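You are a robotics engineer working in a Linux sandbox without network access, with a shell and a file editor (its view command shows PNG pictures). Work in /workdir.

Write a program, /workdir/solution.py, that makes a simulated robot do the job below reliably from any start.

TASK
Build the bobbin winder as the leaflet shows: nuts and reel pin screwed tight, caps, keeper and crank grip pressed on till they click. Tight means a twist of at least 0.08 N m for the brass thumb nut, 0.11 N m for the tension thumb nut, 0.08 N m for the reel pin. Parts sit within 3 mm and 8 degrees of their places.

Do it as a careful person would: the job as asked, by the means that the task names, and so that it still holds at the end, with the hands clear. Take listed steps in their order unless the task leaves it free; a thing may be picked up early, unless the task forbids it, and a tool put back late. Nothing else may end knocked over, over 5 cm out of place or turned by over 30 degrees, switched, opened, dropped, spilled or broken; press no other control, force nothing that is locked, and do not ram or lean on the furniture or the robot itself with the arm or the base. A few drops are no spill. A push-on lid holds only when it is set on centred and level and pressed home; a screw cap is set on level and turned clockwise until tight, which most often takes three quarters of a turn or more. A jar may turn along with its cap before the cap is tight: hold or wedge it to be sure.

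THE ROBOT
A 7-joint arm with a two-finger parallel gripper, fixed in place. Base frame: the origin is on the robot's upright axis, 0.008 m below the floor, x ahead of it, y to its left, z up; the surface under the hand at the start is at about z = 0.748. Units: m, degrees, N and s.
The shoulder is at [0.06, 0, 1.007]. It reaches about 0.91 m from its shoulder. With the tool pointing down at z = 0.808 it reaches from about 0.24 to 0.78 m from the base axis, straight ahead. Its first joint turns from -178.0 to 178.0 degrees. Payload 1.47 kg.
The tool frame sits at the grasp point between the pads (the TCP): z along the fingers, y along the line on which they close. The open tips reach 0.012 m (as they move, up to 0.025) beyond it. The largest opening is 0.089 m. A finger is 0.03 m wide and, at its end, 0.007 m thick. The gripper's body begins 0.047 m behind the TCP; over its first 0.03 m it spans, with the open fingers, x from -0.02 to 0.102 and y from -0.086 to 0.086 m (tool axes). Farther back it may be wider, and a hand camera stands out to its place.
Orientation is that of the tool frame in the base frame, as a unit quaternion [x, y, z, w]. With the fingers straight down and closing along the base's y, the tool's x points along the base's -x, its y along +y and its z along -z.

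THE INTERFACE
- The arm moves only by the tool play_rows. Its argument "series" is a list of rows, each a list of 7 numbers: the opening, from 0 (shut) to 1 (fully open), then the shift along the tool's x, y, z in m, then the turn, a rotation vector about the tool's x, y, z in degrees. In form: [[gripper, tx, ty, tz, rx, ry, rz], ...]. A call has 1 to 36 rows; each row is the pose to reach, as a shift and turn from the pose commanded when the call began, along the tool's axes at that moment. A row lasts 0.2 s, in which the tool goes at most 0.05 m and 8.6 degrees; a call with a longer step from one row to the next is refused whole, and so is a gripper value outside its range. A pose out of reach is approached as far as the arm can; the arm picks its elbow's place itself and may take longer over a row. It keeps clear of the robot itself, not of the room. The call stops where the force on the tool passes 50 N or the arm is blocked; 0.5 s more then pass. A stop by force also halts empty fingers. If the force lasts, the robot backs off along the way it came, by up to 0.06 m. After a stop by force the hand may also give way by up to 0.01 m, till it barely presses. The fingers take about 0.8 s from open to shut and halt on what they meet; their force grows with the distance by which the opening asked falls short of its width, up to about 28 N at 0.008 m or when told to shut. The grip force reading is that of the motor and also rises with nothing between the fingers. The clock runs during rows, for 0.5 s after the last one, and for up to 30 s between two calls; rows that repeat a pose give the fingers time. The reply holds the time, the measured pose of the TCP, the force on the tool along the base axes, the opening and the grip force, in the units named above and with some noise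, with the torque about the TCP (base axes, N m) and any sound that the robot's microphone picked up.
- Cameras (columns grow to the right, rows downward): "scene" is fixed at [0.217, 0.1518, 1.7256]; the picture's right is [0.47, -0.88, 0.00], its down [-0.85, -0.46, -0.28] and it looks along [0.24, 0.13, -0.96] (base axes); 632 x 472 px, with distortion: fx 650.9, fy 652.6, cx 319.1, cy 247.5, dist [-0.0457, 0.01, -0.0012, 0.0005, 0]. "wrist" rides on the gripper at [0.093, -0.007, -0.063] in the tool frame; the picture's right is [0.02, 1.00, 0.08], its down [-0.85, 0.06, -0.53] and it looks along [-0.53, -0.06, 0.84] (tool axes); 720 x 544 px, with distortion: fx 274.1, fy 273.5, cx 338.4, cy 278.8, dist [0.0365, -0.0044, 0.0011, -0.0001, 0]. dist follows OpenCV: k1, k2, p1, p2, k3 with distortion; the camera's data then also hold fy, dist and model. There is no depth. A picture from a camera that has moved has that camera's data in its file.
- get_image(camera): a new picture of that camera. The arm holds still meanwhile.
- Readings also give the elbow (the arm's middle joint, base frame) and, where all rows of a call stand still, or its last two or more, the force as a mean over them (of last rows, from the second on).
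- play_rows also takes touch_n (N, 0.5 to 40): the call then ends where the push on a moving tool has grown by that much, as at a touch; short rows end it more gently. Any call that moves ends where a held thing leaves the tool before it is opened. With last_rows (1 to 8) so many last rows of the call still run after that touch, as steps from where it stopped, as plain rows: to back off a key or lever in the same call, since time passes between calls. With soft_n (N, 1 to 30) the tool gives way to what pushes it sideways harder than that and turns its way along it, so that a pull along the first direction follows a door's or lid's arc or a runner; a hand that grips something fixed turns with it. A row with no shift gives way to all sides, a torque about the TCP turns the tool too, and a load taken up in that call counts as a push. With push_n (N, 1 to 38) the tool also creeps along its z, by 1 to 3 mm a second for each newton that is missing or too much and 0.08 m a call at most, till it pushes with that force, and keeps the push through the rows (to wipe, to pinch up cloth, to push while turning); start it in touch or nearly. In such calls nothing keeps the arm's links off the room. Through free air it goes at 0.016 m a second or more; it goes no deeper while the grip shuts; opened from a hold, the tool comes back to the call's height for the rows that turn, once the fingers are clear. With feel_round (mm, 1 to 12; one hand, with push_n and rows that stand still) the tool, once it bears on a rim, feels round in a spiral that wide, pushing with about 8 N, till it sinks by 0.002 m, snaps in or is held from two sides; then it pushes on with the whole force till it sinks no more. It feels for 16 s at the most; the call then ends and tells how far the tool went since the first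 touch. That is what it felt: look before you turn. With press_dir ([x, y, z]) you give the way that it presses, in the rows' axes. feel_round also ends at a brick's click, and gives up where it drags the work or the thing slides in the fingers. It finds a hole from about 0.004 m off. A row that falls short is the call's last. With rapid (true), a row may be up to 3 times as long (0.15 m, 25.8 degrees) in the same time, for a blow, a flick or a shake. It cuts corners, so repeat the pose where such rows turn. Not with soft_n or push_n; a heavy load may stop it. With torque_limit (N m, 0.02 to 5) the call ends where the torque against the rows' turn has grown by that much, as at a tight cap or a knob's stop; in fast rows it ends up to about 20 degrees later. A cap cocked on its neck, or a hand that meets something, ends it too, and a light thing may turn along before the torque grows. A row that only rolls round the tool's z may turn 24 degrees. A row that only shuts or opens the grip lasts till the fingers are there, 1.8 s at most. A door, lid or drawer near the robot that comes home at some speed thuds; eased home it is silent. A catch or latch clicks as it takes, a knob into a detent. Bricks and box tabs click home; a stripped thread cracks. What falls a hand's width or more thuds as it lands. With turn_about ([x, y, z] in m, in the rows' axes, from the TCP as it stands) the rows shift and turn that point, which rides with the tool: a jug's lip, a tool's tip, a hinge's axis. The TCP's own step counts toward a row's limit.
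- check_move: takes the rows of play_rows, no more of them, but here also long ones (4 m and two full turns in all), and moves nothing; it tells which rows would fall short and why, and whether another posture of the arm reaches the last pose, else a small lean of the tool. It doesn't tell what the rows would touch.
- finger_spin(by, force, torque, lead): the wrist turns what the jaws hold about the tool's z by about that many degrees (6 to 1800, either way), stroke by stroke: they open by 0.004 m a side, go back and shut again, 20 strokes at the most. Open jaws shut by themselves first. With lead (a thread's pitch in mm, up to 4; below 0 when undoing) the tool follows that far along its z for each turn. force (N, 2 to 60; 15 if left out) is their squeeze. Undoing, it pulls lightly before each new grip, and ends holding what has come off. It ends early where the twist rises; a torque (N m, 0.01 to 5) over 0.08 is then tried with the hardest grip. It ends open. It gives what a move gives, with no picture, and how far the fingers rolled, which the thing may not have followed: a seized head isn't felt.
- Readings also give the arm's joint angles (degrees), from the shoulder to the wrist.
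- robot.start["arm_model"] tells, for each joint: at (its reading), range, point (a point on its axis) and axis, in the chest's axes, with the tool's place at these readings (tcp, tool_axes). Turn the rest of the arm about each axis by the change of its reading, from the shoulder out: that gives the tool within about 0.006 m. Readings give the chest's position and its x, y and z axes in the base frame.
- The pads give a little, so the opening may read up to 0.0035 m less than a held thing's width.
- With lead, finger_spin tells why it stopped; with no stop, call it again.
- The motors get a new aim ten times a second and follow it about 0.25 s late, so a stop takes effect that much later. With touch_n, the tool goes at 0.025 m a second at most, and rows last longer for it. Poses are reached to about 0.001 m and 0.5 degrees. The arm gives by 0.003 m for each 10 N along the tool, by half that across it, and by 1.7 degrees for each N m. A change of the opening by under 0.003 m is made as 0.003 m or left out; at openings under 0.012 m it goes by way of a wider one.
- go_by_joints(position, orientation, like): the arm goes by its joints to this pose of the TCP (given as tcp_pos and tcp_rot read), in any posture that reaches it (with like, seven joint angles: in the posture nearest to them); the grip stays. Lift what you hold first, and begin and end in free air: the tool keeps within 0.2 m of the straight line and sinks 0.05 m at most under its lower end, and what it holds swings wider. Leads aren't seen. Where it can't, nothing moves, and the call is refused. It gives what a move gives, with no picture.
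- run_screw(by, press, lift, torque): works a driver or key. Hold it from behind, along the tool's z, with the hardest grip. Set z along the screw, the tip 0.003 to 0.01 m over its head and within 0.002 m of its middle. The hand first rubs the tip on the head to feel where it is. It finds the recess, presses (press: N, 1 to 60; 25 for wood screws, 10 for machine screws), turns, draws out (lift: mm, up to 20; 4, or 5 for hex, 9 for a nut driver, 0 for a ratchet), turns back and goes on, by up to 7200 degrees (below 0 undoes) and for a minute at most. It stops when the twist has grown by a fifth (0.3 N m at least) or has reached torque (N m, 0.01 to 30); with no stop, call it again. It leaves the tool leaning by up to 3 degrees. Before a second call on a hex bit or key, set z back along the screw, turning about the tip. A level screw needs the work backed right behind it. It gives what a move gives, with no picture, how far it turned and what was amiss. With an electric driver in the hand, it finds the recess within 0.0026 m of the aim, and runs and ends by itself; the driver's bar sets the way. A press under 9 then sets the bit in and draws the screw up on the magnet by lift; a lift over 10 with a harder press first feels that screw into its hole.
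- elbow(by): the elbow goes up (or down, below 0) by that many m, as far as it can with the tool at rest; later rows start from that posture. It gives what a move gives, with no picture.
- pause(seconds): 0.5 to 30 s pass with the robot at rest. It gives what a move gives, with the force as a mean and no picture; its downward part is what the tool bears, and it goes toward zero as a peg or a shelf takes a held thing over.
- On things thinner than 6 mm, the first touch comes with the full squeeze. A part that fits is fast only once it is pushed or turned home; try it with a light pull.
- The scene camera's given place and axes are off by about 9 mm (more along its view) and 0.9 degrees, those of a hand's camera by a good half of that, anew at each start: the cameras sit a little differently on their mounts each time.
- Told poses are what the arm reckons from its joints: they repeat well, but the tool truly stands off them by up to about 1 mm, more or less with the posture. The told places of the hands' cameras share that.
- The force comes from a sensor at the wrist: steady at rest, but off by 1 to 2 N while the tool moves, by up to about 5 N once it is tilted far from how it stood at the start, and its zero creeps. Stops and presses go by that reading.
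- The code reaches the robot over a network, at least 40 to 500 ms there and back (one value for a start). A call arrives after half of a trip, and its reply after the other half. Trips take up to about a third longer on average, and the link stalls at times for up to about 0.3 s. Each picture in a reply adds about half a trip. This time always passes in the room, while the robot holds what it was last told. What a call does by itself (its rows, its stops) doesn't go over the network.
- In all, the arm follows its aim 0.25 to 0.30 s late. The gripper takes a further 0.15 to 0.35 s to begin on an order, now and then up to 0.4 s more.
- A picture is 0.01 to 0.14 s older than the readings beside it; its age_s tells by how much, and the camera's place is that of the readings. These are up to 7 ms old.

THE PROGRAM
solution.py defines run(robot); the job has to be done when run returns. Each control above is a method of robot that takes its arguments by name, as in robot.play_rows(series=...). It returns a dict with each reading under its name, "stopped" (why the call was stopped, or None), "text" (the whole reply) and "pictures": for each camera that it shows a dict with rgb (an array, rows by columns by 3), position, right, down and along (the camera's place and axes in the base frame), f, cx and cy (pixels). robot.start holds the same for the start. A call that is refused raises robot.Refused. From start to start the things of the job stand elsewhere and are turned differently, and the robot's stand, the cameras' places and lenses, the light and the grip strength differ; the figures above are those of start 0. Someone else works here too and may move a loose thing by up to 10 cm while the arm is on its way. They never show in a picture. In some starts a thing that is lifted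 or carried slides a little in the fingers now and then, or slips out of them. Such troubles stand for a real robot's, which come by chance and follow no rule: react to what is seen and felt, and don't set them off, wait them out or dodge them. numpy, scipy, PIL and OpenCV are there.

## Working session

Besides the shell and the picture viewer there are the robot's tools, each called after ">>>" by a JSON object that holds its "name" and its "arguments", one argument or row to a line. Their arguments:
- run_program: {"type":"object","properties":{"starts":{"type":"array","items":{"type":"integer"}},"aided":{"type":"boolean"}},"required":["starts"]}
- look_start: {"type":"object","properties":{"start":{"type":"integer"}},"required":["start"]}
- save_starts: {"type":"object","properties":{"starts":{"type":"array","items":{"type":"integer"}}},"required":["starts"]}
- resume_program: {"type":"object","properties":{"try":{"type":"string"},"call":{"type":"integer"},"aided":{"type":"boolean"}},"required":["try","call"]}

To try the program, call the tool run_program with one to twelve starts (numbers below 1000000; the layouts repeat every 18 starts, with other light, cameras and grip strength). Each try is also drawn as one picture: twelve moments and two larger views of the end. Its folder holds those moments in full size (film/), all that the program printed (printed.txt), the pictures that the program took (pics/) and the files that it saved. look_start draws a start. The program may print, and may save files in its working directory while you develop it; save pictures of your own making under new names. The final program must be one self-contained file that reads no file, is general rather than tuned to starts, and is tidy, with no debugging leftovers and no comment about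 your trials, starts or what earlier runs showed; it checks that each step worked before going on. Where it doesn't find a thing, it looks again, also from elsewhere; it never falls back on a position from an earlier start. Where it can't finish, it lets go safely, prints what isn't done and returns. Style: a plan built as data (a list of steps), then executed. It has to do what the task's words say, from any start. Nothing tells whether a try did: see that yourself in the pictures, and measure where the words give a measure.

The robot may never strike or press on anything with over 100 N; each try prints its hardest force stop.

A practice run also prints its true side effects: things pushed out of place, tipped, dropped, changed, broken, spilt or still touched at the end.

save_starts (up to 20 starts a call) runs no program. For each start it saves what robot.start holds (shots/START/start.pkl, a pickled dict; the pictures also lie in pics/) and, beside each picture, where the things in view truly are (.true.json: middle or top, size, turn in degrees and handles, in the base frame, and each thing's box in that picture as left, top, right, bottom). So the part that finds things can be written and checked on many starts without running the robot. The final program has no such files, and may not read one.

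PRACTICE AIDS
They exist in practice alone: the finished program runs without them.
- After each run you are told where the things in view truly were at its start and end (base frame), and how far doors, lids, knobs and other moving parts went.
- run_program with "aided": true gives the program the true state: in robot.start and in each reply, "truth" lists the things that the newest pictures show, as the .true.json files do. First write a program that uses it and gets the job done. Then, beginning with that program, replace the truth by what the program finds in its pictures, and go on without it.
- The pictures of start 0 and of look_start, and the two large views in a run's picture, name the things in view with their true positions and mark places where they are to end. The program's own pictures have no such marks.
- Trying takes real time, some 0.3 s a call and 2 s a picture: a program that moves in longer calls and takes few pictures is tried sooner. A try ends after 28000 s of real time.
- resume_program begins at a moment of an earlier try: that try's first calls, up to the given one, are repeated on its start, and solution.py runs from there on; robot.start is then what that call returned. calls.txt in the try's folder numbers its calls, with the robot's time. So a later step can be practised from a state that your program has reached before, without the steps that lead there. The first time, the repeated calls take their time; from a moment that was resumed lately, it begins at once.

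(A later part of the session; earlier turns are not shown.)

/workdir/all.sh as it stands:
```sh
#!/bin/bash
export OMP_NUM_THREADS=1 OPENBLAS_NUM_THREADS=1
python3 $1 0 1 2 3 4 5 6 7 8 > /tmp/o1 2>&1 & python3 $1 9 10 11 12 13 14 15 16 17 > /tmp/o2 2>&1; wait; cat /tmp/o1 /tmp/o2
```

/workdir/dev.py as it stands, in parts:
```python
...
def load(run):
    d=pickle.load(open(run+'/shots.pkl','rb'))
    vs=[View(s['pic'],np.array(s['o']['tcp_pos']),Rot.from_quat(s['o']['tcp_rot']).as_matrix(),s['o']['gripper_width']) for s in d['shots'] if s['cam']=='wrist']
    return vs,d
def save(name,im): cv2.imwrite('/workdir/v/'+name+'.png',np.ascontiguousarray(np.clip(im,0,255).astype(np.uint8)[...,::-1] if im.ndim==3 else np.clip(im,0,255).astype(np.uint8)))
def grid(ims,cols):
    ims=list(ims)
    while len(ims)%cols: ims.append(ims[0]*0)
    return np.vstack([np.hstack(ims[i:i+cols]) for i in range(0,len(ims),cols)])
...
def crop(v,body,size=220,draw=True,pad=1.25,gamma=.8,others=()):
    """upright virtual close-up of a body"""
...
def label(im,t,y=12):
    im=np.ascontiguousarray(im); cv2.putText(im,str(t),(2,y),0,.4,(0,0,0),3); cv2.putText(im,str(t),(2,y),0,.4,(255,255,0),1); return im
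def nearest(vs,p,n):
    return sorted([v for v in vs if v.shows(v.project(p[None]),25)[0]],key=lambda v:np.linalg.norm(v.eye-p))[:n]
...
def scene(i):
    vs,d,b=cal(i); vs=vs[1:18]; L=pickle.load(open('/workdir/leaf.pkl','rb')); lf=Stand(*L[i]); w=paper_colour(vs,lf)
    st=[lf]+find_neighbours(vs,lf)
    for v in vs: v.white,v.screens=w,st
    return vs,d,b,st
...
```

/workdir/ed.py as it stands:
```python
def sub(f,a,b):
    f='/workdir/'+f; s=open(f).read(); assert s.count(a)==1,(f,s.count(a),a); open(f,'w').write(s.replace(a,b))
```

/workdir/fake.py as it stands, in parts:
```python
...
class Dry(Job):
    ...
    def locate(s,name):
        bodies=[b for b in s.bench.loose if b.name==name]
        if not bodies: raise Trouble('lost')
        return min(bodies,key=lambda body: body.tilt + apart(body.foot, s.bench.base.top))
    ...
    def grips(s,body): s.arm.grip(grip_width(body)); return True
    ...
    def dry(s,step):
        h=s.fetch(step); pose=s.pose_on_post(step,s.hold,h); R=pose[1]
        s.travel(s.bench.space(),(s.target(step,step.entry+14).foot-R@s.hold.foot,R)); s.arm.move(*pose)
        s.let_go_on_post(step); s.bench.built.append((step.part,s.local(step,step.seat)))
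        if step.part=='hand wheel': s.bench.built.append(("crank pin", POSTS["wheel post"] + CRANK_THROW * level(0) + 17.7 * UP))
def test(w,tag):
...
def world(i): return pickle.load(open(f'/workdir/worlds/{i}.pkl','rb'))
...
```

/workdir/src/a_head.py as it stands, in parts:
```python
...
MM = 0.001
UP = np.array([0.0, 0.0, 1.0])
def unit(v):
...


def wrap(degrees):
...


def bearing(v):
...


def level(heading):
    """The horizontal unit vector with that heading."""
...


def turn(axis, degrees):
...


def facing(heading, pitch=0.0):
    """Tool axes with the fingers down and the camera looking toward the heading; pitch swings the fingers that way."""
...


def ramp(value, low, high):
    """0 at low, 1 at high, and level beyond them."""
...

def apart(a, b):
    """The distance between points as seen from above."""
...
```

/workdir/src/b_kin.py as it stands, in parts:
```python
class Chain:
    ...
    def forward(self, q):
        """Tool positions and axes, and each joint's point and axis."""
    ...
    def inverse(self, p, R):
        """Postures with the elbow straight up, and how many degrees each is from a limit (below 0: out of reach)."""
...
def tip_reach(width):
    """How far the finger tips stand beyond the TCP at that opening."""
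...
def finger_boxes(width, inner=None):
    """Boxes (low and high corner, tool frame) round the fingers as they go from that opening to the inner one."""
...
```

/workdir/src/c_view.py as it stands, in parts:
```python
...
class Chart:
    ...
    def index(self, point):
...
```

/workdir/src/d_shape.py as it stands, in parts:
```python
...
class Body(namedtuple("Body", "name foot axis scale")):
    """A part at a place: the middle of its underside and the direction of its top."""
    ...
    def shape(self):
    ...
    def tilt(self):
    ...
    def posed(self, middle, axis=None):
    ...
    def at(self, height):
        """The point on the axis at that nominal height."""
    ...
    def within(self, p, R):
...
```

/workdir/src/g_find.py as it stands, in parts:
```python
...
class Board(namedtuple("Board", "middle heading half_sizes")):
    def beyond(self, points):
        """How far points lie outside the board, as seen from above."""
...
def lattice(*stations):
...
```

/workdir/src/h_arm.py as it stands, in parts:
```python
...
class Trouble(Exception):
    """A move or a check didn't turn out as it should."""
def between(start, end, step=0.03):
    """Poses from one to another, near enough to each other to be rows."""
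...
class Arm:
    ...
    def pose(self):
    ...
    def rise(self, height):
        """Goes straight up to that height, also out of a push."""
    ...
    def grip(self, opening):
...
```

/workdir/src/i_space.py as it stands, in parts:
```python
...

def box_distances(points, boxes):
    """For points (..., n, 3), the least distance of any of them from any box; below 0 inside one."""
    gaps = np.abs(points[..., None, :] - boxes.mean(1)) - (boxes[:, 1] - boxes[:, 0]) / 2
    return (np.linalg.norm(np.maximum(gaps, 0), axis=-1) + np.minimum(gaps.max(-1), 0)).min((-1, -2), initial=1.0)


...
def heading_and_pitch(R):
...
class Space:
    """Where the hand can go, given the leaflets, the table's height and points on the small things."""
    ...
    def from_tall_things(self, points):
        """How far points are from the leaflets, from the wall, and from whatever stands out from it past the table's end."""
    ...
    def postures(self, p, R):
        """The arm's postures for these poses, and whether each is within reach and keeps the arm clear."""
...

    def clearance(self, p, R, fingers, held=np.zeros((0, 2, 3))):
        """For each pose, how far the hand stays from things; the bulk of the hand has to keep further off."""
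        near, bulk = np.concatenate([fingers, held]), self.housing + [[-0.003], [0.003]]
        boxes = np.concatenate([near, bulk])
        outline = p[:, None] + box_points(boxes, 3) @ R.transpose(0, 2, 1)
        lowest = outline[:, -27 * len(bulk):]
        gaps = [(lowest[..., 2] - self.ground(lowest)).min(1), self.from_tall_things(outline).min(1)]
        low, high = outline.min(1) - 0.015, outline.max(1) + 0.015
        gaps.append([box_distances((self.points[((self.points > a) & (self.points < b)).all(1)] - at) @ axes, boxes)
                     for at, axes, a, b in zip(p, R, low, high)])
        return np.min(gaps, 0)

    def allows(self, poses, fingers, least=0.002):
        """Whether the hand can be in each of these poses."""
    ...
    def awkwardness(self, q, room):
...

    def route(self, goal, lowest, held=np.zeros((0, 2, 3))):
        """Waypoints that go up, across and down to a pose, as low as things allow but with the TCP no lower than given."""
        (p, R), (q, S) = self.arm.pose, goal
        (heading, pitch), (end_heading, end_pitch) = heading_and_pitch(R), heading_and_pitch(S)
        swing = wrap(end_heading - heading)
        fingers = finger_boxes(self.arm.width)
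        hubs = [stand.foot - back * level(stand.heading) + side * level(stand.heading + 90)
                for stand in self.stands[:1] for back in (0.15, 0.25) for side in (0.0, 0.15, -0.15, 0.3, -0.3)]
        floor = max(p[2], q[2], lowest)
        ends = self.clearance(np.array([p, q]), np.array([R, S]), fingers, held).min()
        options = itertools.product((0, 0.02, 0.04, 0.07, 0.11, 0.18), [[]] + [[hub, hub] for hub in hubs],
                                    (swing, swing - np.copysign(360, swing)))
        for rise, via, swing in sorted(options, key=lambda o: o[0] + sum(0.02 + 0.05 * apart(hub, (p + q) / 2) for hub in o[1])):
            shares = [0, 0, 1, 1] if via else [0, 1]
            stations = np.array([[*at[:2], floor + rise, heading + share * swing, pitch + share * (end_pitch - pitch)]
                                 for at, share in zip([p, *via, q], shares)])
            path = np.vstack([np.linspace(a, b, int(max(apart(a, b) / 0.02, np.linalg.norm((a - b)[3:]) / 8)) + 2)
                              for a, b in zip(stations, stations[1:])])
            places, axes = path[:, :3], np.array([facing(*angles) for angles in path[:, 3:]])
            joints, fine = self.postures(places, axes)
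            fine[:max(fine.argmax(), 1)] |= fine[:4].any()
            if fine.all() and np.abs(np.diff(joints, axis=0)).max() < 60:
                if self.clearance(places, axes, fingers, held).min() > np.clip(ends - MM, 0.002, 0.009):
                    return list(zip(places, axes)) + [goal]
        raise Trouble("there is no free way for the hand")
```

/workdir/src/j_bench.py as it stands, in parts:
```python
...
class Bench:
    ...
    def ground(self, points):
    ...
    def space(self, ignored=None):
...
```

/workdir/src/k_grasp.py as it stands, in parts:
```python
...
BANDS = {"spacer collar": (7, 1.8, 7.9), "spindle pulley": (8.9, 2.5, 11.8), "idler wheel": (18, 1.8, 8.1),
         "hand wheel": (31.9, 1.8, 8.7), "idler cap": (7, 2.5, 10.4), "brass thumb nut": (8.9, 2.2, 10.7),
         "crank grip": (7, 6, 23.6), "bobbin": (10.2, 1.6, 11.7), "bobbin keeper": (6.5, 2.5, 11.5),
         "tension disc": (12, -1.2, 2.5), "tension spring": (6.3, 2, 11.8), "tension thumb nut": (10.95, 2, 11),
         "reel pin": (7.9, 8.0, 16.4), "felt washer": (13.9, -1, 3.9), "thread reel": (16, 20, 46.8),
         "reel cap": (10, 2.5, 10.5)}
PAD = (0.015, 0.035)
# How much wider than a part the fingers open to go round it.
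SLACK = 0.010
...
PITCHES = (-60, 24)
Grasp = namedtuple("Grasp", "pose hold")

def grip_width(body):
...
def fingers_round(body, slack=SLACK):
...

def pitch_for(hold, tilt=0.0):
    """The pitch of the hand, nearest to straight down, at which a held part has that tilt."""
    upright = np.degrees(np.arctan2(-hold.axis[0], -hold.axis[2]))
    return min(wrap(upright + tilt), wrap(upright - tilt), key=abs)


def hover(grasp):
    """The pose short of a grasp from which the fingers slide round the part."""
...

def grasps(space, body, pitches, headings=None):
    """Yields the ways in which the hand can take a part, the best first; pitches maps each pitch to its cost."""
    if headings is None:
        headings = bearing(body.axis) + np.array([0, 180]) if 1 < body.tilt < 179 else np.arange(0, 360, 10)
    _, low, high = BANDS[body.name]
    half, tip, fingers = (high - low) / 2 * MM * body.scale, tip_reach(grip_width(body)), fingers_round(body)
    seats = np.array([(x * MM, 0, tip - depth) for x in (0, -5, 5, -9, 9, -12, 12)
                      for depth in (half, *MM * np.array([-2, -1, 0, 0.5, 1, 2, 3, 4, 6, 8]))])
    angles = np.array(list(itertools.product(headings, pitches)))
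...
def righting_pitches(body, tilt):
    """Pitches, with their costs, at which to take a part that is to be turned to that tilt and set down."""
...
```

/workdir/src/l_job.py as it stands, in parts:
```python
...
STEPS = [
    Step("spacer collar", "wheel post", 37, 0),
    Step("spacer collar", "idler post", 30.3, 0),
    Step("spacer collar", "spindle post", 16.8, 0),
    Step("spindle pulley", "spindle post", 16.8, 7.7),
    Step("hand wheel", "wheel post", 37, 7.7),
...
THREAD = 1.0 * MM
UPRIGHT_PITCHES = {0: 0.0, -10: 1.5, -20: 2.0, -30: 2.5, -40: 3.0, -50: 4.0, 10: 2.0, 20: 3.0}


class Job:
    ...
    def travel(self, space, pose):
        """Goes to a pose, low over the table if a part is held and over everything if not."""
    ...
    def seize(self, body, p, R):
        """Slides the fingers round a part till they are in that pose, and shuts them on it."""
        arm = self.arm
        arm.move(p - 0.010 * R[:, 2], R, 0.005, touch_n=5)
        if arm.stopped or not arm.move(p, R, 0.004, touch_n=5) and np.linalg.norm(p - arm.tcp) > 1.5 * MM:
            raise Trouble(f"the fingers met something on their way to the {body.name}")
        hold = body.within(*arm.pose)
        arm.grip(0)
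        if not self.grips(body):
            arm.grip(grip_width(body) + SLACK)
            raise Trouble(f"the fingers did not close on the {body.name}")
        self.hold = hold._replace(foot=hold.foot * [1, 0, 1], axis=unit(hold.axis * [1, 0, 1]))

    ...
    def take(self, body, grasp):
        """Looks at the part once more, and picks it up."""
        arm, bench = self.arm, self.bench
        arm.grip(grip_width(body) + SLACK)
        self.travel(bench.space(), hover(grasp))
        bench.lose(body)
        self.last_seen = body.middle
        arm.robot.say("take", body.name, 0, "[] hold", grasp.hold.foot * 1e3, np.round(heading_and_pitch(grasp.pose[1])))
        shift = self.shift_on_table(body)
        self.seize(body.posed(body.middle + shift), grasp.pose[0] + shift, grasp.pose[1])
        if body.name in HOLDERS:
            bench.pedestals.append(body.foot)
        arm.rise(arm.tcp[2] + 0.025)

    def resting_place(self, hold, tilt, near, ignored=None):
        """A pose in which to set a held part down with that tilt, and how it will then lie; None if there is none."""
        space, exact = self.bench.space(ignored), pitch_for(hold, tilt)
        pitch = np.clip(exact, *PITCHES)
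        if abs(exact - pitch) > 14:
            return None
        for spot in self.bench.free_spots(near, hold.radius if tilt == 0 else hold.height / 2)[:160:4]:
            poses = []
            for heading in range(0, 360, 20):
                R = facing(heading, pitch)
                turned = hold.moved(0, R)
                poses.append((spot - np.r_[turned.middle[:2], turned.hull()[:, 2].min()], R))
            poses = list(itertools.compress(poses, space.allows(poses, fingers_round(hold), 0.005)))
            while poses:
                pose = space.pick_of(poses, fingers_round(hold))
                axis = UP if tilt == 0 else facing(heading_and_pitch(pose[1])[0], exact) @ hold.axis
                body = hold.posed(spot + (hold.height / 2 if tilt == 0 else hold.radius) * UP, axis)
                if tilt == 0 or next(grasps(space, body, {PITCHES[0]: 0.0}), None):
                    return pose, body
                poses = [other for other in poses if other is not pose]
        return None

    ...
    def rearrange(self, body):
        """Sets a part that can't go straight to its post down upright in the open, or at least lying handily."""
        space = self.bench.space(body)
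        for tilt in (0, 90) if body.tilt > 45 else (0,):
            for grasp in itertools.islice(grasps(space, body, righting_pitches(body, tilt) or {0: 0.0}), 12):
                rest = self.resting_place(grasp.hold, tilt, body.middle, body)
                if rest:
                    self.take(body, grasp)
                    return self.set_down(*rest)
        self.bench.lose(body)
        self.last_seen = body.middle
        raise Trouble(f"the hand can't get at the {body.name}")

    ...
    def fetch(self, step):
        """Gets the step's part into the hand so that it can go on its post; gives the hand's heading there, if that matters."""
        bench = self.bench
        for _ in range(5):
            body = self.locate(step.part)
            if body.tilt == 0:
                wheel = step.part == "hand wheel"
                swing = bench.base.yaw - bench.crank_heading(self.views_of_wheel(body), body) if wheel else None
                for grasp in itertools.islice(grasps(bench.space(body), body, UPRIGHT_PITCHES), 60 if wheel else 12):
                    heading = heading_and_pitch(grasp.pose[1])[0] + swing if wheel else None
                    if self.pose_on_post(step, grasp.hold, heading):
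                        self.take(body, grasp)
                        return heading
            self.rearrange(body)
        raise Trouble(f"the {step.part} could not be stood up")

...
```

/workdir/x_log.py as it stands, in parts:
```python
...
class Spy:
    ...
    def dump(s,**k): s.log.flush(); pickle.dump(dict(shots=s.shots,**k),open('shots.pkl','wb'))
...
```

```bash
cd /workdir && cat > t19.py <<'E'
from fake import *
old=Space.route
def why(self,p,R):
    q,margin=self.arm.chain.inverse(p,R); joints=self.arm.chain.forward(q)[2][:,3:]
    links=np.concatenate([joints,(joints[:,1:]+joints[:,:-1])/2],1)
    c=dict(m=margin>6,r=np.abs(q[:,6])<162,z=links[...,2].min(1)>self.table+.075,b=(apart(p-.13*R[:,:,2],self.arm.chain.points[0])>.195)&(apart(p-.25*R[:,:,2],self.arm.chain.points[0])>.175),t=self.from_tall_things(links).min(1)>.055)
    return ''.join(next((k for k in c if not c[k][i]),'.') for i in range(len(p))),q
def route(self,goal,lowest,held=np.zeros((0,2,3))):
    try: return old(self,goal,lowest,held)
    except Trouble:
        (p,R),(q,S)=self.arm.pose,goal; st=self.stands[0]
        f=lambda x:((x-st.foot)@turn(UP,st.heading)*1e3).round()
        (h,pi),(eh,ep)=heading_and_pitch(R),heading_and_pitch(S)
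        print('ROUTE',f(p),'r%.2f h%.0f p%.0f'%(apart(p,0),wrap(h-st.heading),pi),'->',f(q),'r%.2f h%.0f p%.0f'%(apart(q,0),wrap(eh-st.heading),ep),'low',(lowest-self.table>0),'robot',f(np.zeros(3))[:2])
        for rise in(0,.04):
            z=max(p[2],q[2],lowest)+rise; path=np.linspace([*p[:2],z,h,pi],[*q[:2],z,h+wrap(eh-h),ep],20); ax=np.array([facing(*a) for a in path[:,3:]])
            w,qq=why(self,path[:,:3],ax); print('   ',w,(self.clearance(path[:,:3],ax,finger_boxes(self.arm.width),held)*1e3).clip(-99,99).round().astype(int)[1::2],qq[[0,-1],6].round())
        raise
Space.route=route
for i in sys.argv[1:]:
    if int(i) in (0,4,6,9,10,15): test(world(int(i)),i)
E
./all.sh t19.py | grep -v FAIL; cat src/f_table.py | sed -n 1,40p
```

```text
ROUTE [-151.    7.   83.] r0.54 h104 p0 -> [ 44. 251.  52.] r0.75 h-72 p20 low True robot [-687.   88.]
    .........rmm.......m [99 99 90 79 63 48 24  1  9  9] [ 72. -84.]
    .........rmm.......m [99 99 99 91 75 60 36 13  9  9] [ 72. -86.]
ROUTE [-240.  -17.   82.] r0.50 h-169 p0 -> [  5. 259.  49.] r0.75 h-52 p0 low True robot [-728.   94.]
    ...................m [99 99 99 99 99 88 65 39 24 24] [ -20. -111.]
    ...................m [99 99 99 99 99 99 77 51 32 35] [ -20. -111.]
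ROUTE [ 61. 276.  51.] r0.81 h178 p-55 -> [-235.  206.   51.] r0.51 h-162 p-55 low False robot [-728.   94.]
    .................... [ 4  1 -7 19 36 37 21 14 18 28] [117.   0.]
    .................... [ 7 25 30 36 57 78 78 78 78 83] [110.   0.]
ROUTE [  72. -246.   54.] r0.87 h-152 p-50 -> [-167.  -27.   91.] r0.57 h-39 p-50 low False robot [-728.   94.]
    .......mmmmmmmmmmmm. [ -7 -16 -12   8  14  29  19  19  25   3] [ -89. -157.]
    .......mmmmmmmmmmmm. [ 5 -8  1 20 36 48 55 55 41 42] [ -87. -155.]
ROUTE [ 25. 244.  53.] r0.71 h170 p-55 -> [-108.  197.   54.] r0.58 h-172 p-56 low False robot [-684.  191.]
    ........r........... [16 16 16 16  8  6 13 25 39 39] [144.  -0.]
    .................... [21 19 19 26 34 45 57 69 79 79] [137.   0.]
ROUTE [-200.    0.  125.] r0.46 h60 p0 -> [   7. -286.   52.] r0.77 h52 p0 low True robot [-637.  143.]
    ...................m [99 99 99 99 90 69 48 31 20 31] [106.  96.]
    ...................m [99 99 99 99 99 82 61 42 30 37] [106.  96.]
ROUTE [-161.  -23.   90.] r0.44 h84 p0 -> [  74. -273.   53.] r0.76 h1 p0 low True robot [-582.  118.]
    ...................m [ 99  99  88  63  41  18  -3  -7 -16   8] [ 74. 145.]
    ...................m [99 99 99 76 53 30  6  1 -5  8] [ 74. 145.]
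ROUTE [-231.   23.   83.] r0.39 h31 p0 -> [ 39. 272.  54.] r0.68 h-70 p0 low True robot [-614.   80.]
    ...rmmmmr........... [99 99 99 99 94 65 39 15 -1  2] [139. -92.]
    ...rmmmmr........... [99 99 99 99 99 77 51 27  5  2] [139. -92.]


class Stand(namedtuple("Stand", "foot heading half_width")):
    """A leaflet leaning back on its stand: the middle of its lower edge, the heading in which one faces it, half its width."""
    LEAN, DEPTH, HEIGHT = np.radians(18.0), 0.145, 0.315

    def local(self, points):
        """How far points are in front of the sheet, behind its lower edge, beyond its sides, and above the table."""
        deep, along, high = np.moveaxis((points - self.foot) @ turn(UP, self.heading), -1, 0)
        return high * np.sin(self.LEAN) - deep * np.cos(self.LEAN), deep, np.abs(along) - self.half_width, high

    def distance(self, points):
        front, deep, beyond, high = self.local(points)
        gaps = np.stack([np.maximum(front, deep - self.DEPTH), beyond, high - self.HEIGHT])
        return np.linalg.norm(np.maximum(gaps, 0), axis=0) + np.minimum(gaps.max(0), 0)

    def hides(self, eye, points):
        near, far = self.local(eye)[0], self.local(points)[0]
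        share = np.abs(near) / (np.abs(near) + np.abs(far) + 1e-9)
        _, _, beyond, high = self.local(eye + share[..., None] * (points - eye))
        return (near * far < 0) & (beyond < 0) & (high < self.HEIGHT)


def paper_edges(views, middle, half_size):
    """A function that tells how strong a step from table to paper is along lines, given by heading, distances and stations."""
    chart = Chart(middle, 0.0, (half_size, half_size), 1.5 * MM)
    layers = []
    for view in views:
        colours, shown = view.from_above(chart.points)
        layers.append(np.ma.masked_array(colours.min(-1) - 0.5 * np.ptp(colours, axis=-1), ~shown))
    pale = np.ma.median(np.ma.stack(layers), 0).filled(np.nan)

    def steps(heading, ahead, along):
        line = middle + np.multiply.outer(ahead, level(heading))[..., None, :] + np.outer(along, level(heading + 90))
        paper, wood = (ndimage.map_coordinates(pale, np.moveaxis(chart.index(line + d * level(heading)), -1, 0), order=1)
                       for d in (3 * MM, -3 * MM))
        return np.clip(np.nan_to_num(paper - wood), 0, None)

    return steps
```

```bash
cd /workdir && python3 - <<'E'
import re
s=open('src/i_space.py').read()
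a=s.index('    def route(self, goal')
s=s[:a]+'''    def route(self, goal, lowest, held=NO_BOXES):
        return Trip(self, goal, lowest, held).waypoints()


class Trip:
    """A way for the hand to a pose, by stations of x, y, z, heading and pitch. Away from its ends it keeps above a height."""
    STRIDE = np.array([0.016, 0.016, 0.016, 7.0, 7.0])

    def __init__(self, space, goal, lowest, held):
        self.space, self.lowest, self.boxes = space, lowest, (finger_boxes(space.arm.width), held)
        self.ends = np.array([[*p, *heading_and_pitch(R)] for p, R in (space.arm.pose, goal)])
        outward = bearing(self.ends.T)
        self.ends[:, 3] = outward + (self.ends[:, 3] - outward) % 360
        self.room_at_ends = space.clearance(*self.poses(self.ends), *self.boxes)

    def poses(self, stations):
        return stations[:, :3], np.array([facing(*angles) for angles in stations[:, 3:]])

    def strides(self, a, b):
        return np.linalg.norm((a - b) / self.STRIDE, axis=-1)

    def stations(self, corners):
        return np.vstack([np.linspace(a, b, int(self.strides(a, b)) + 2) for a, b in zip(corners, corners[1:])])

    def open_at(self, stations):
        """Whether the hand can pass each of these stations."""
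        (p, R), from_ends = self.poses(stations), self.strides(stations[:, None], self.ends)
        q, fine = self.space.postures(p, R)
        fine[1:] &= np.abs(np.diff(q, axis=0)).max(1) < 45
        fine |= from_ends[:, 0] < 3 * (not fine[0])
        slopes = self.ends[:, 2] + 0.5 * np.maximum(apart(p[:, None], self.ends[:, :3]) - 0.03, 0)
        fine &= p[:, 2] > np.minimum(slopes.min(1), max(self.lowest, self.ends[:, 2].min())) - MM
        least = (self.room_at_ends + MM * np.maximum(from_ends - 6, -1)).min(1).clip(max=0.009)
        return fine & (self.space.clearance(p, R, *self.boxes) > least)

    def is_open(self, corners):
        return self.open_at(self.stations(corners)).all()

    def over_the_top(self):
        """Corners of a way that goes up, across and down, as low as things allow; None if there is none."""
        for height in max(*self.ends[:, 2], self.lowest) + np.array([0, 0.02, 0.04, 0.07, 0.11]):
            corners = self.ends[[0, 0, 1, 1]]
            corners[1:3, 2] = height
            if self.is_open(corners):
                return list(corners)
        return None

    def round_about(self):
        """Corners of a way found by branching out from both ends at random till the branches meet; None if they don't."""
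        chance, trees = np.random.default_rng(0), [[[end]] for end in self.ends]
        middle = bearing(self.ends.sum(0))
        for side in [0, 1] * 200:
            outward, reach, height, heading, pitch = chance.uniform((-35, 0.35, 0.08, 40, -30), (35, 0.65, 0.25, 320, 10))
            aim = np.array([*(reach * level(middle + outward) + (self.space.table + height) * UP), middle + outward + heading, pitch])
            way = min(trees[side], key=lambda way: self.strides(way[-1], aim) * chance.uniform(1, 2))
            stations = self.stations([way[-1], np.where(chance.random(4)[[0, 0, 1, 2, 3]] < 0.6, aim, way[-1])])
            count = np.cumprod(self.open_at(stations)).sum()
            if count > 2:
                way = way + [stations[count - 2]]
                trees[side].append(way)
                other = min(trees[1 - side], key=lambda other: self.strides(other[-1], way[-1]))
                if self.is_open([way[-1], other[-1]]):
                    return self.shortened((other + way[::-1]) if side else (way + other[::-1]))
        return None

    def shortened(self, corners):
        for k in range(len(corners) - 2, 0, -1):
            if self.is_open([corners[k - 1], corners[k + 1]]):
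                del corners[k]
        return corners

    def waypoints(self):
        corners = self.over_the_top() or self.round_about()
        if not corners:
            raise Trouble("there is no free way for the hand")
        return list(zip(*self.poses(self.stations(corners))))
'''
s=s.replace("held=np.zeros((0, 2, 3))","held=NO_BOXES").replace("\n\n\ndef box_distances","\nNO_BOXES = np.zeros((0, 2, 3))\n\n\ndef box_distances")
open('src/i_space.py','w').write(s)
E
cat > t19.py <<'E'
from fake import *
old=Trip.round_about
def ra(self):
    t=time.time(); r=old(self); print('  RRT %.1fs'%(time.time()-t), r and (len(r),len(self.stations(r))),end=''); return r
Trip.round_about=ra
for i in sys.argv[1:]: test(world(int(i)),i)
E
./all.sh t19.py
```

```text
  RRT 0.4s (4, 62)  RRT 0.2s (3, 46)0 12s 2431 nut t0 p20 grip t87 p0 >90 grip t90 p-60 >0
1 10s 2314 **FAIL idler cap: the hand can't get at the idler cap @fetch grip t90 p-60 >0
2 14s 2556 **FAIL spacer collar: the hand can't get at the spacer collar @fetch cap t0 p20 grip t89 p-5 >90 grip t90 p-5 >90 grip t90 p-5 >90 grip t90 p-55 >0
  RRT 0.5s (4, 32)3 12s 2555 grip t88 p0 >90 grip t90 p-60 >0 pin t0 p-10 cap t34 p-10 >0
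  RRT 0.3s (4, 66)  RRT 0.2s (4, 75)  RRT 0.2s (4, 82)  RRT 0.8s (3, 33)  RRT 0.6s (3, 23)  RRT 0.2s (3, 75)4 14s 3003 wheel t0 p-55 >0 grip t85 p0 >90 grip t90 p-60 >0 nut t0 p-50
5 11s 2360 grip t92 p-60 >0 keeper t0 p-10
  RRT 0.1s (3, 26)  RRT 0.0s (3, 27)6 11s 2664 grip t91 p-55 >90 grip t90 p-5 >90 grip t90 p-5 >90 grip t90 p-5 >90 grip t90 p-5 >90 **FAIL crank grip: the crank grip could not be stood up @ bobbin t0 p-20 cap t0 p-10
7 11s 2546 grip t87 p0 >90 grip t90 p-60 >0 pin t0 p-30 reel t0 p20
  RRT 0.1s (3, 37)  RRT 0.0s (3, 37)8 10s 2753 collar t0 p-10 collar t0 p10 grip t90 p0 >90 grip t90 p-60 >0 nut t42 p-20 >0 cap t0 p-40
  RRT 0.2s (4, 44)  RRT 0.2s (3, 51)9 11s 2665 grip t90 p-15 >90 grip t90 p-5 >90 grip t90 p-5 >90 grip t90 p-5 >90 grip t90 p-5 >90 **FAIL crank grip: the crank grip could not be stood up @
  RRT 0.6s (3, 49)  RRT 0.1s (3, 40)10 11s 2194 collar t0 p10 wheel t0 p-10 cap t0 p10 **FAIL crank grip: the hand can't get at the crank grip @fetch
11 11s 2664 collar t42 p-20 >0 wheel t6 p0 >0 grip t91 p0 >90 grip t90 p-60 >0 nut t0 p-20
12 11s 2471 grip t88 p0 >90 grip t90 p-60 >0
  RRT 0.2s (4, 22)  RRT 0.1s (3, 8)  RRT 0.3s (3, 43)  RRT 0.3s (3, 63)13 12s 2752 collar t0 p-20 collar t0 p-50 grip t87 p-35 >90 grip t90 p-5 >90 grip t90 p-55 >0
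  RRT 0.4s (4, 42)  RRT 0.1s (3, 41)14 11s 2657 collar t0 p10 cap t0 p-10 grip t89 p-5 >90 grip t90 p0 >90 grip t90 p0 >90 grip t90 p0 >90 grip t90 p0 >90 **FAIL crank grip: the crank grip could not be stood up @ cap t0 p10
  RRT 0.2s (4, 71)  RRT 0.3s (4, 65)15 11s 2650 grip t85 p-20 >90 grip t90 p-55 >0
16 11s 2350 wheel t0 p-50 grip t90 p-60 >0
17 11s 2571 cap t0 p10 grip t95 p0 >90 grip t90 p-60 >0 cap t0 p-50
```

```bash
cd /workdir && cat > t20.py <<'E'
from fake import *
def show(j,body):
    b=j.bench; st=b.stands[0]; f=lambda x:((x-st.foot)@turn(UP,st.heading)*1e3).round()
    print(body.name,f(body.middle),'tilt %.0f axis %.0f (leaflet frame) bearing %.0f r%.2f'%(body.tilt,wrap(bearing(body.axis)-st.heading),wrap(bearing(body.middle)-st.heading),apart(body.middle,0)),'hw %.0f'%(st.half_width*1e3),'boards',[round(x.beyond(body.middle)*1e3) for x in b.boards],'near',[(o.name,f(o.middle)-f(body.middle)) for o in b.loose if o is not body and apart(o.middle,body.middle)<.06])
if __name__=='__main__':
  for i,name in((1,'idler cap'),(2,'spacer collar'),(10,'crank grip'),(6,'crank grip'),(9,'crank grip'),(14,'crank grip')):
    j=Dry(world(i)); print('L',i)
    for step in STEPS:
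        if step.part==name: break
        j.dry(step)
    body=max([x for x in j.bench.loose if x.name==name],key=lambda x:x.tilt); show(j,body)
    if name=='crank grip' and i!=10:
        for k in range(2):
            j.rearrange(body); body=j.locate(name); show(j,body); sp=j.bench.space(body)
            gs=list(itertools.islice(grasps(sp,body,righting_pitches(body,0)),12)); print('   ',len(gs),[np.round(heading_and_pitch(g.pose[1])) for g in gs[:3]],[j.resting_place(g.hold,0,body.middle,body) is not None for g in gs[:3]], [round(pitch_for(g.hold),1) for g in gs[:3]])
E
python3 t20.py
```

```text
L 1
idler cap [ 51. 233.   7.] tilt 89 axis -65 (leaflet frame) bearing 5 r0.77 hw 200 boards [365, 65] near []
L 2
spacer collar [-307.  259.    7.] tilt 43 axis 178 (leaflet frame) bearing 6 r0.26 hw 208 boards [6, 425] near [('idler cap', array([-35., -26.,  -1.]))]
L 10
crank grip [-119.  123.    8.] tilt 88 axis -14 (leaflet frame) bearing 1 r0.46 hw 199 boards [17, 268] near []
L 6
crank grip [ 37. 242.   7.] tilt 91 axis -10 (leaflet frame) bearing 4 r0.72 hw 199 boards [62, 378] near []
crank grip [-95. 199.  13.] tilt 90 axis 8 (leaflet frame) bearing 1 r0.59 hw 199 boards [-63, 344] near []
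    4 [array([-120.,  -60.]), array([-120.,  -60.]), array([-120.,  -55.])] [False, False, False] [np.float64(-150.0), np.float64(-150.0), np.float64(-145.0)]
crank grip [-158.  199.   13.] tilt 90 axis -32 (leaflet frame) bearing 1 r0.53 hw 199 boards [-67, 349] near []
    4 [array([-160.,  -60.]), array([-160.,  -60.]), array([-160.,  -55.])] [False, False, False] [np.float64(-150.0), np.float64(-150.0), np.float64(-145.0)]
L 9
crank grip [-207.  230.   12.] tilt 90 axis -29 (leaflet frame) bearing 11 r0.44 hw 212 boards [-41, 399] near [('pin holder', array([ 2., -3., -8.]))]
crank grip [-151.  190.   12.] tilt 90 axis -48 (leaflet frame) bearing 6 r0.49 hw 212 boards [-53, 355] near []
    4 [array([-180.,  -60.]), array([-180.,  -60.]), array([-180.,  -55.])] [False, False, False] [np.float64(-150.0), np.float64(-150.0), np.float64(-145.0)]
crank grip [-89. 190.  12.] tilt 90 axis -68 (leaflet frame) bearing 5 r0.55 hw 212 boards [-49, 351] near []
    4 [array([-200.,  -60.]), array([-200.,  -60.]), array([-200.,  -55.])] [False, False, False] [np.float64(-150.0), np.float64(-150.0), np.float64(-145.0)]
L 14
crank grip [-217.   70.    7.] tilt 89 axis -128 (leaflet frame) bearing -20 r0.37 hw 205 boards [75, 209] near []
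crank grip [-162.  199.   13.] tilt 90 axis -103 (leaflet frame) bearing 0 r0.40 hw 205 boards [-54, 336] near []
    5 [array([ 80., -60.]), array([ 80., -60.]), array([ 80., -55.])] [False, False, False] [np.float64(-150.0), np.float64(-150.0), np.float64(-145.0)]
crank grip [-99. 199.  13.] tilt 90 axis -83 (leaflet frame) bearing 0 r0.46 hw 205 boards [-54, 333] near []
    5 [array([-260.,  -60.]), array([-260.,  -60.]), array([-260.,  -55.])] [False, False, False] [np.float64(-150.0), np.float64(-150.0), np.float64(-145.0)]
```

```bash
cd /workdir && cat > t21.py <<'E'
from t20 import *
ims=[]
for i,name in((1,'idler cap'),(2,'spacer collar'),(10,'crank grip')):
    vs,d,b,st=scene(i); body=max([Body(*x) for x in world(i)['loose'] if x[0]==name],key=lambda x:x.tilt)
    print([(np.round(t['centre'],3),t.get('tilt'),t['size']) for t in d['truth'].get(name,[])][:4], b.beyond(body.middle))
    for v in nearest(vs,body.middle,3): ims.append(label(crop(v,body,300,pad=5 if i!=10 else 3.5),i))
save('a',grid(ims,3))
E
python3 t21.py; grep -n "found idler cap\|found spacer" runs/020_start19/log.txt runs/020_start20/log.txt
```

```text
[(array([0.49, 0.6 , 0.74]), 0, [0.014, 0.014, 0.012])] 0.21993198290363433
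[(array([ 0.31, -0.18,  0.74]), 0, [0.014, 0.014, 0.008]), (array([ 0.34, -0.14,  0.74]), 0, [0.014, 0.014, 0.008]), (array([ 0.26, -0.  ,  0.74]), 44, [0.014, 0.014, 0.008])] 0.16173624615837823
[(array([ 0.46, -0.01,  0.76]), 90, [0.013, 0.013, 0.025])] 0.037483968813821586
runs/020_start19/log.txt:52:# found spacer collar [361.46 294.3  742.56] tilt 0
runs/020_start19/log.txt:53:# found spacer collar [483.29 121.   742.56] tilt 0
runs/020_start19/log.txt:54:# found spacer collar [251.1  285.58 742.56] tilt 0
runs/020_start19/log.txt:59:# found idler cap [492.94 596.77 744.67] tilt 0
runs/020_start20/log.txt:62:# found spacer collar [259.99  -3.33 743.57] tilt 43
runs/020_start20/log.txt:63:# found spacer collar [ 337.08 -144.43  740.44] tilt 0
runs/020_start20/log.txt:64:# found spacer collar [ 314.41 -178.24  740.44] tilt 0
runs/020_start20/log.txt:69:# found idler cap [221.54 -24.99 742.45] tilt 0
```

View /workdir/v/a.png

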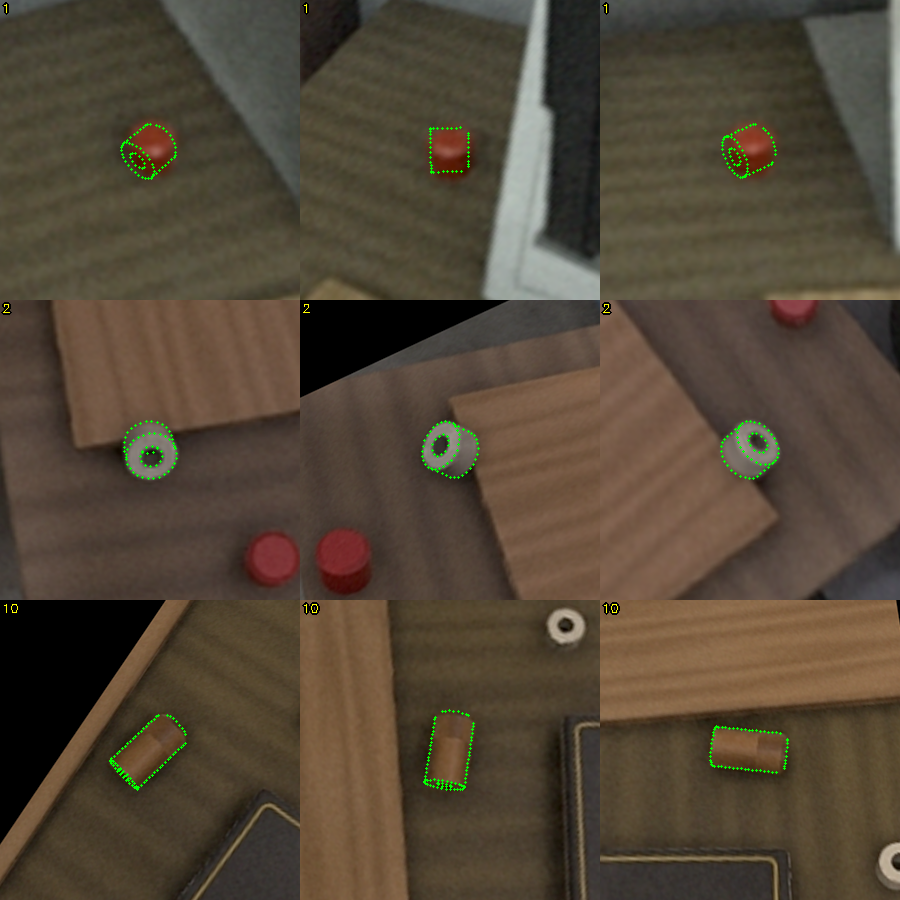

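```bash
cd /workdir && python3 - <<'E'
from ed import sub
s=open('src/k_grasp.py').read()
a=s.index('def grasps(space')
s=s[:a]+'''def lean_left(hold, tilt):
    """How far a held part stays from that tilt at the hand's best pitch, as a share of what it would fall back from."""
    exact = pitch_for(hold, tilt)
    return abs(exact - np.clip(exact, *PITCHES)) / abs(tilt - np.degrees(np.arctan2(hold.radius, hold.height / 2)))


def approaches(body, tilt):
    """Yields the tool's axes, with a cost, in which a part can be taken so as to be set down at that tilt."""
    if 1 < body.tilt < 179:
        headings = {bearing(body.axis) + side + skew: abs(skew) / 4 for side in (0, 180) for skew in (0, -7, 7, -14, 14)}
    else:
        headings = dict.fromkeys(range(0, 360, 10), 0.0)
    for (heading, cost), pitch in itertools.product(headings.items(), range(PITCHES[0], PITCHES[1], 10)):
        R = facing(heading, pitch)
        lean = lean_left(body.within(0, R), tilt)
        if lean < 0.5:
            yield R, cost + 6 * lean + (pitch != 0) + max(pitch / 10, -pitch / 20)


def grasps_with(space, body, tilt, slack):
    _, low, high = BANDS[body.name]
    half, tip, fingers = (high - low) / 2 * MM * body.scale, tip_reach(grip_width(body)), fingers_round(body, slack)
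    seats = np.array([(x * MM, 0, tip - depth) for x in (0, -5, 5, -9, 9, -12, 12)
                      for depth in (half, *MM * np.array([-2, -1, 0, 0.5, 1, 2, 3, 4, 6, 8]))])
    R, costs = (np.array(column) for column in zip(*approaches(body, tilt)))
    p = body.at((low + high) / 2) - seats @ R.transpose(0, 2, 1)
    band = seats[:, None] + np.linspace(-half, half, 21)[:, None] * (body.axis @ R)[:, None, None]
    margin = np.minimum(PAD - np.abs(band[..., 0]), tip - band[..., 2])
    covered = (margin > -1e-5).mean(-1) * 2 * half
    edge = lattice((-15, 0, 15), np.array([-1, 1]) * (grip_width(body) / 2 / MM + 1), [tip / MM])
    edge = np.vstack([edge, edge + np.sign(edge) * [0, slack / 2 + 0.007, 0]])
    corners = p[:, :, None] + (edge @ R.transpose(0, 2, 1))[:, None]
    above = (corners[..., 2] - space.ground(corners)).min(-1)
    fine = (covered > min(0.003, 0.8 * half)) & (margin.max(-1) > min(0.25 * slack, 0.8 * half)) & (above > 0.2 * MM)
    if body.tilt == 0:
        fine &= corners[..., 2].min(-1) > body.at(min(low - 0.1, max(low - 1, 1.2)))[2]
    costs = (3 * ramp(covered, min(2 * half, 0.010), 0) + ramp(margin.max(-1), 0.005, 0.002) + 2 * ramp(above, 1.3 * MM, 0)
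             + (np.abs(seats[:, 0]) + np.abs(tip - half - seats[:, 2]) / 2) / 0.015 + costs[:, None])
    costs = np.where(fine, costs, np.inf).reshape(len(R), 7, -1)
    turns, offsets = np.nonzero(np.isfinite(costs).any(2))
    depths = costs.argmin(2)[turns, offsets]
    p, R, costs = p[turns, offsets * costs.shape[2] + depths], R[turns], costs[turns, offsets, depths]
    if not len(p):
        return
    q, fine = space.postures(p, R)
    waiting = [(costs[k] + space.awkwardness(q[[k]], 1.0)[0], k, False) for k in np.flatnonzero(fine)]
    heapq.heapify(waiting)
    while waiting:
        _, k, checked = heapq.heappop(waiting)
        grasp = Grasp((p[k], R[k]), squared(body.within(p[k], R[k])), slack)
        if not checked:
            room = space.clearance(p[[k]], R[[k]], fingers)
            if room[0] > 0.5 * MM:
                heapq.heappush(waiting, (costs[k] + space.awkwardness(q[[k]], room)[0], k, True))
        elif space.allows([*between(grasp.pose, hover(grasp), 0.015), (p[k] + LIFT * UP, R[k])], fingers, 0.5 * MM).all():
            yield grasp


def grasps(space, body, tilt=0):
    """Yields the ways in which the hand can take a part so as to set it down at that tilt, the best first."""
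    for slack in (SLACK, 0.0039) if next(approaches(body, tilt), None) else ():
        yield from grasps_with(space, body, tilt, slack)
'''
s=s.replace('PAD = (0.015, 0.035)','# Half the width of a pad.\nPAD = 0.015').replace('Grasp = namedtuple("Grasp", "pose hold")','# How far a part is lifted before it is carried.\nLIFT = 0.025\nGrasp = namedtuple("Grasp", "pose hold slack")')
s=s.replace('def pitch_for(','''def squared(hold):
    """A part between the fingers as it lies once they have shut on it."""
    return hold.posed(hold.middle * [1, 0, 1], hold.axis * [1, 0, 1])


def pitch_for(''')
open('src/k_grasp.py','w').write(s)
f='src/l_job.py'
sub(f,'UPRIGHT_PITCHES = {0: 0.0, -10: 1.5, -20: 2.0, -30: 2.5, -40: 3.0, -50: 4.0, 10: 2.0, 20: 3.0}\n','')
sub(f,'''        hold = body.within(*arm.pose)
        arm.grip(0)
        if not self.grips(body):
            arm.grip(grip_width(body) + SLACK)''','''        hold, opening = squared(body.within(*arm.pose)), arm.opening
        arm.grip(0)
        if not self.grips(body):
            arm.grip(opening)''')
sub(f,'self.hold = hold._replace(foot=hold.foot * [1, 0, 1], axis=unit(hold.axis * [1, 0, 1]))','self.hold = hold')
sub(f,'''        arm.grip(grip_width(body) + SLACK)
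        self.travel(bench.space(), hover(grasp))''','''        arm.grip(grip_width(body) + grasp.slack)
        self.travel(bench.space(), hover(grasp))''')
sub(f,'arm.rise(arm.tcp[2] + 0.025)','arm.rise(arm.tcp[2] + LIFT)')
sub(f,'if abs(exact - pitch) > 14:','if lean_left(hold, tilt) > 0.55:')
sub(f,'next(grasps(space, body, {PITCHES[0]: 0.0}), None)','next(grasps(space, body), None)')
sub(f,'grasps(space, body, righting_pitches(body, tilt) or {0: 0.0})','grasps(space, body, tilt)')
sub(f,'grasps(bench.space(body), body, UPRIGHT_PITCHES)','grasps(bench.space(body), body)')
f='src/i_space.py'
sub(f,'''    def strides(self, a, b):
        return np.linalg.norm((a - b) / self.STRIDE, axis=-1)

    def stations(self, corners):
        return np.vstack([np.linspace(a, b, int(self.strides(a, b)) + 2) for a, b in zip(corners, corners[1:])])
''','''    def strides(self, a, b, length=0.016):
        return np.maximum(np.linalg.norm((a - b)[..., :3], axis=-1) / length, np.linalg.norm((a - b)[..., 3:], axis=-1) / 8)

    def stations(self, corners, length=0.016):
        legs = [np.linspace(a, b, int(self.strides(a, b, length)) + 2)[1:] for a, b in zip(corners, corners[1:])]
        return np.vstack([corners[0], *legs])
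''')
sub(f,'    STRIDE = np.array([0.016, 0.016, 0.016, 7.0, 7.0])\n','')
sub(f,'self.poses(self.stations(corners))','self.poses(self.stations(corners, 0.028))')
import pickle,numpy as np
w=pickle.load(open('worlds/1.pkl','rb'))
w['loose']=[(n,np.r_[(f+a*.006)[:2],(f+a*.006)[2]-.007],np.array([0,0,1.]),s) if n=='idler cap' else (n,f,a,s) for n,f,a,s in w['loose']]
pickle.dump(w,open('worlds/1.pkl','wb'))
E
./all.sh fake.py
```

```text
0 13s 1988 nut t0 p20 grip t87 p20 >0
1 12s 2058 cap t0 p20 grip t90 p20 >0
2 11s 2047 collar t43 p10 >0 cap t0 p20 grip t89 p20 >0
3 12s 2013 grip t88 p20 >0 pin t0 p-10 cap t34 p0 >0
4 13s 2266 wheel t0 p-60 >0 grip t85 p20 >0 nut t0 p-60
5 12s 1932 grip t92 p20 >0 keeper t0 p-10
6 12s 2123 grip t91 p-60 >90 grip t90 p20 >0 bobbin t0 p-20 cap t0 p-10
7 11s 2000 grip t87 p20 >0 pin t0 p-30 reel t0 p20
8 10s 2168 collar t0 p-10 collar t0 p10 grip t90 p20 >0 nut t42 p0 >0 cap t0 p-40
9 11s 2017 grip t90 p20 >0
10 12s 2127 collar t0 p10 wheel t0 p-10 cap t0 p10 grip t88 p-10 >90 grip t90 p20 >0
11 12s 2234 collar t42 p0 >0 wheel t6 p0 >0 grip t91 p20 >0 nut t0 p-20
12 11s 2082 grip t88 p0 >90 grip t90 p20 >0
13 12s 2215 collar t0 p-20 collar t0 p-50 grip t87 p0 >90 grip t90 p20 >0
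14 11s 2025 collar t0 p10 cap t0 p-10 grip t89 p20 >0 cap t0 p10
15 11s 2044 grip t85 p20 >0
16 11s 1961 wheel t0 p-50 grip t90 p-60 >0
17 11s 2167 cap t0 p10 grip t95 p0 >90 grip t90 p20 >0 cap t0 p-50
```

```bash
cd /workdir && cat lg.sh sm.sh; grep -n "TROUBLE\|STEP brass\|STEP tension th" runs/020_start25/log.txt runs/020_start29/log.txt | cut -c1-200; grep -B14 -m1 "lost while" runs/020_start25/log.txt | cut -c1-260
```

```text
#!/bin/bash
# lg.sh rundir from to
awk -v a=$2 -v b=$3 '/^[0-9]/{n=$1+0} n>=a && n<=b' /workdir/runs/$1*/log.txt | sed -e "s/play_rows {'series': //; s/the force on the tool changed by as much as was asked/TOUCH/; s/the commanded pose now lies on the row's line, as far along as the tool got//; s/, /,/g; s/\b0\.\([0-9]\)/.\1/g" | sed -e 's/joints allow a turn[^]]*]//' | cut -c1-${4:-330}
#!/bin/bash
# summary: sm.sh 018_start12
awk '/^[0-9]+ t/{n=$1;t=$2;r=$3} /^# found/{next} /^# STEP/{printf "\n%s %s %s %s |",n,t,r,substr($0,8);next} /^#/{printf " %s;",substr($0,3)} END{print ""}' /workdir/runs/$1/log.txt | sed -E 's/([0-9]\.[0-9][0-9])[0-9]+/\1/g; s/ +/ /g; s/\b0\.([0-9])/.\1/g; s/take [a-z ]+ 0 \[\] hold/take/g; s/\[ /[/g; s/ \]/]/g'
runs/020_start25/log.txt:206:# STEP brass thumb nut
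runs/020_start25/log.txt:226:# TROUBLE the brass thumb nut was lost while it was turned
runs/020_start25/log.txt:228:# TROUBLE the hand was stopped as it rose (stopped in row 3: the held thing left the tool; the commanded pose is now the measured one)
runs/020_start25/log.txt:258:# TROUBLE the hand can't get at the brass thumb nut
runs/020_start25/log.txt:269:# TROUBLE the hand can't get at the brass thumb nut
runs/020_start25/log.txt:279:# TROUBLE the hand can't get at the brass thumb nut
runs/020_start25/log.txt:289:# TROUBLE the hand can't get at the brass thumb nut
runs/020_start29/log.txt:281:# STEP brass thumb nut
runs/020_start29/log.txt:625:# STEP tension thumb nut
runs/020_start29/log.txt:648:# TROUBLE the tension thumb nut was lost while it was turned
runs/020_start29/log.txt:650:# TROUBLE the hand was stopped as it rose (stopped in row 2: the held thing left the tool; the commanded pose is now the measured one)
runs/020_start29/log.txt:754:# TROUBLE the tension thumb nut was lost while it was turned
runs/020_start29/log.txt:861:# TROUBLE the tension thumb nut was not found
runs/020_start29/log.txt:944:# TROUBLE the tension thumb nut was not found
runs/020_start29/log.txt:1088:# TROUBLE the tension thumb nut was lost while it was turned
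156 t306 r1079 play_rows {'series': (3, [0.3209, 0.0006, 0.0008, 0.0099, 0.1596, 0.0281, -0.2094]), 'touch_n': 5} [0.4412, 0.3815, 0.7808] F [0.0, 0.3, 0.1] T [-0.03, 0.01, -0.01] w 0.0289 0.3 joints allow a turn about the tool's z of: [280.0, -150.0]
157 t308 r1080 play_rows {'series': (2, [0.0, 0.0, 0.0, 0.0, 0.0, 0.0, 0.0])} [0.4412, 0.3815, 0.781] F [0.2, 0.3, 0.4] T [-0.01, 0.02, -0.01] w 0.0184 27.8 mean force: [0.05, 0.23, 0.27] joints allow a turn about the tool's z of: [280.0, -150.0]
158 t309 r1082 play_rows {'series': (3, [0.0, 0.0, 0.0002, -0.025, 0.0, 0.0, 0.0])} [0.4409, 0.3808, 0.8058] F [0.0, 0.0, -0.3] T [0.05, 0.01, 0.0] w 0.0184 27.7 joints allow a turn about the tool's z of: [280.0, -150.0]
159 t311 r1083 elbow {'by': 0.2} [0.4408, 0.381, 0.8057] F [0.0, -0.1, -0.3] T [0.06, 0.0, 0.0] w 0.0184 27.7 out of reach, approached as far as the arm can: row 1
160 t313 r1086 play_rows {'series': (9, [0.0, -0.1018, -0.0065, -0.0375, 0.2092, 0.0157, -9.6201])} [0.4693, 0.2826, 0.8433] F [-0.1, 0.2, -0.4] T [0.01, 0.01, -0.01] w 0.0184 27.5 joints allow a turn about the tool's z of: [260.0, -130.0]
161 PIC 44
# inhand [0.38 0.02]
162 t315 r1089 play_rows {'series': (3, [0.0, 0.0007, -0.0001, 0.0087, -0.2145, -0.0083, -0.0808]), 'touch_n': 5} [0.47, 0.2834, 0.8342] F [-0.2, 0.2, 0.0] T [0.0, -0.01, 0.01] w 0.0184 27.9 joints allow a turn about the tool's z of: [260.0, -130.0]
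163 t317 r1092 play_rows {'series': (7, [0.0, 0.0003, -0.0011, 0.018, -0.2147, -0.0081, -0.0005]), 'touch_n': 5} [0.4691, 0.2834, 0.8271] F [-0.6, -0.3, 0.4] T [-0.01, -0.01, 0.0] w 0.0184 27.6 joints allow a turn about the tool's z of: [270.0, -130.0] stopped
# left 7.4641926441749264
164 t322 r1106 play_rows {'series': (21, [0.0, -0.0, 0.0, 0.0005, -0.403, 0.6182, 164.9983]), 'torque_limit': 0.08} [0.4694, 0.283, 0.8273] F [-0.5, -3.0, 3.0] T [-0.06, 0.0, 0.0] w 0.0184 27.8 joints allow a turn about the tool's z of: [100.0, -290.0]
165 t324 r1110 play_rows {'series': (2, [0.2646, 0.0, 0.0, 0.0, 0.0, 0.0, 0.0])} [0.4691, 0.2831, 0.8273] F [-0.2, 0.0, 0.0] T [0.03, -0.01, 0.0] w 0.0235 0.1 mean force: [-0.23, -0.17, 0.12] joints allow a turn about the tool's z of: [100.0, -290.0]
166 t330 r1112 play_rows {'series': (23, [0.2646, 0.0005, 0.0004, 0.0026, 0.1781, -0.6834, -164.9993])} [0.4692, 0.2827, 0.8238] F [-0.3, 0.1, 0.1] T [0.02, -0.03, -0.01] w 0.0235 0.0 joints allow a turn about the tool's z of: [300.0, -130.0]
167 t332 r1116 play_rows {'series': (2, [0.0, 0.0, 0.0, 0.0, 0.0, 0.0, 0.0])} [0.4692, 0.2831, 0.8249] F [-0.5, 0.5, 2.1] T [0.01, -0.01, -0.01] w 0.0 22.3 mean force: [-0.64, 0.03, 1.39] joints allow a turn about the tool's z of: [300.0, -130.0]
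# TROUBLE the brass thumb nut was lost while it was turned
```

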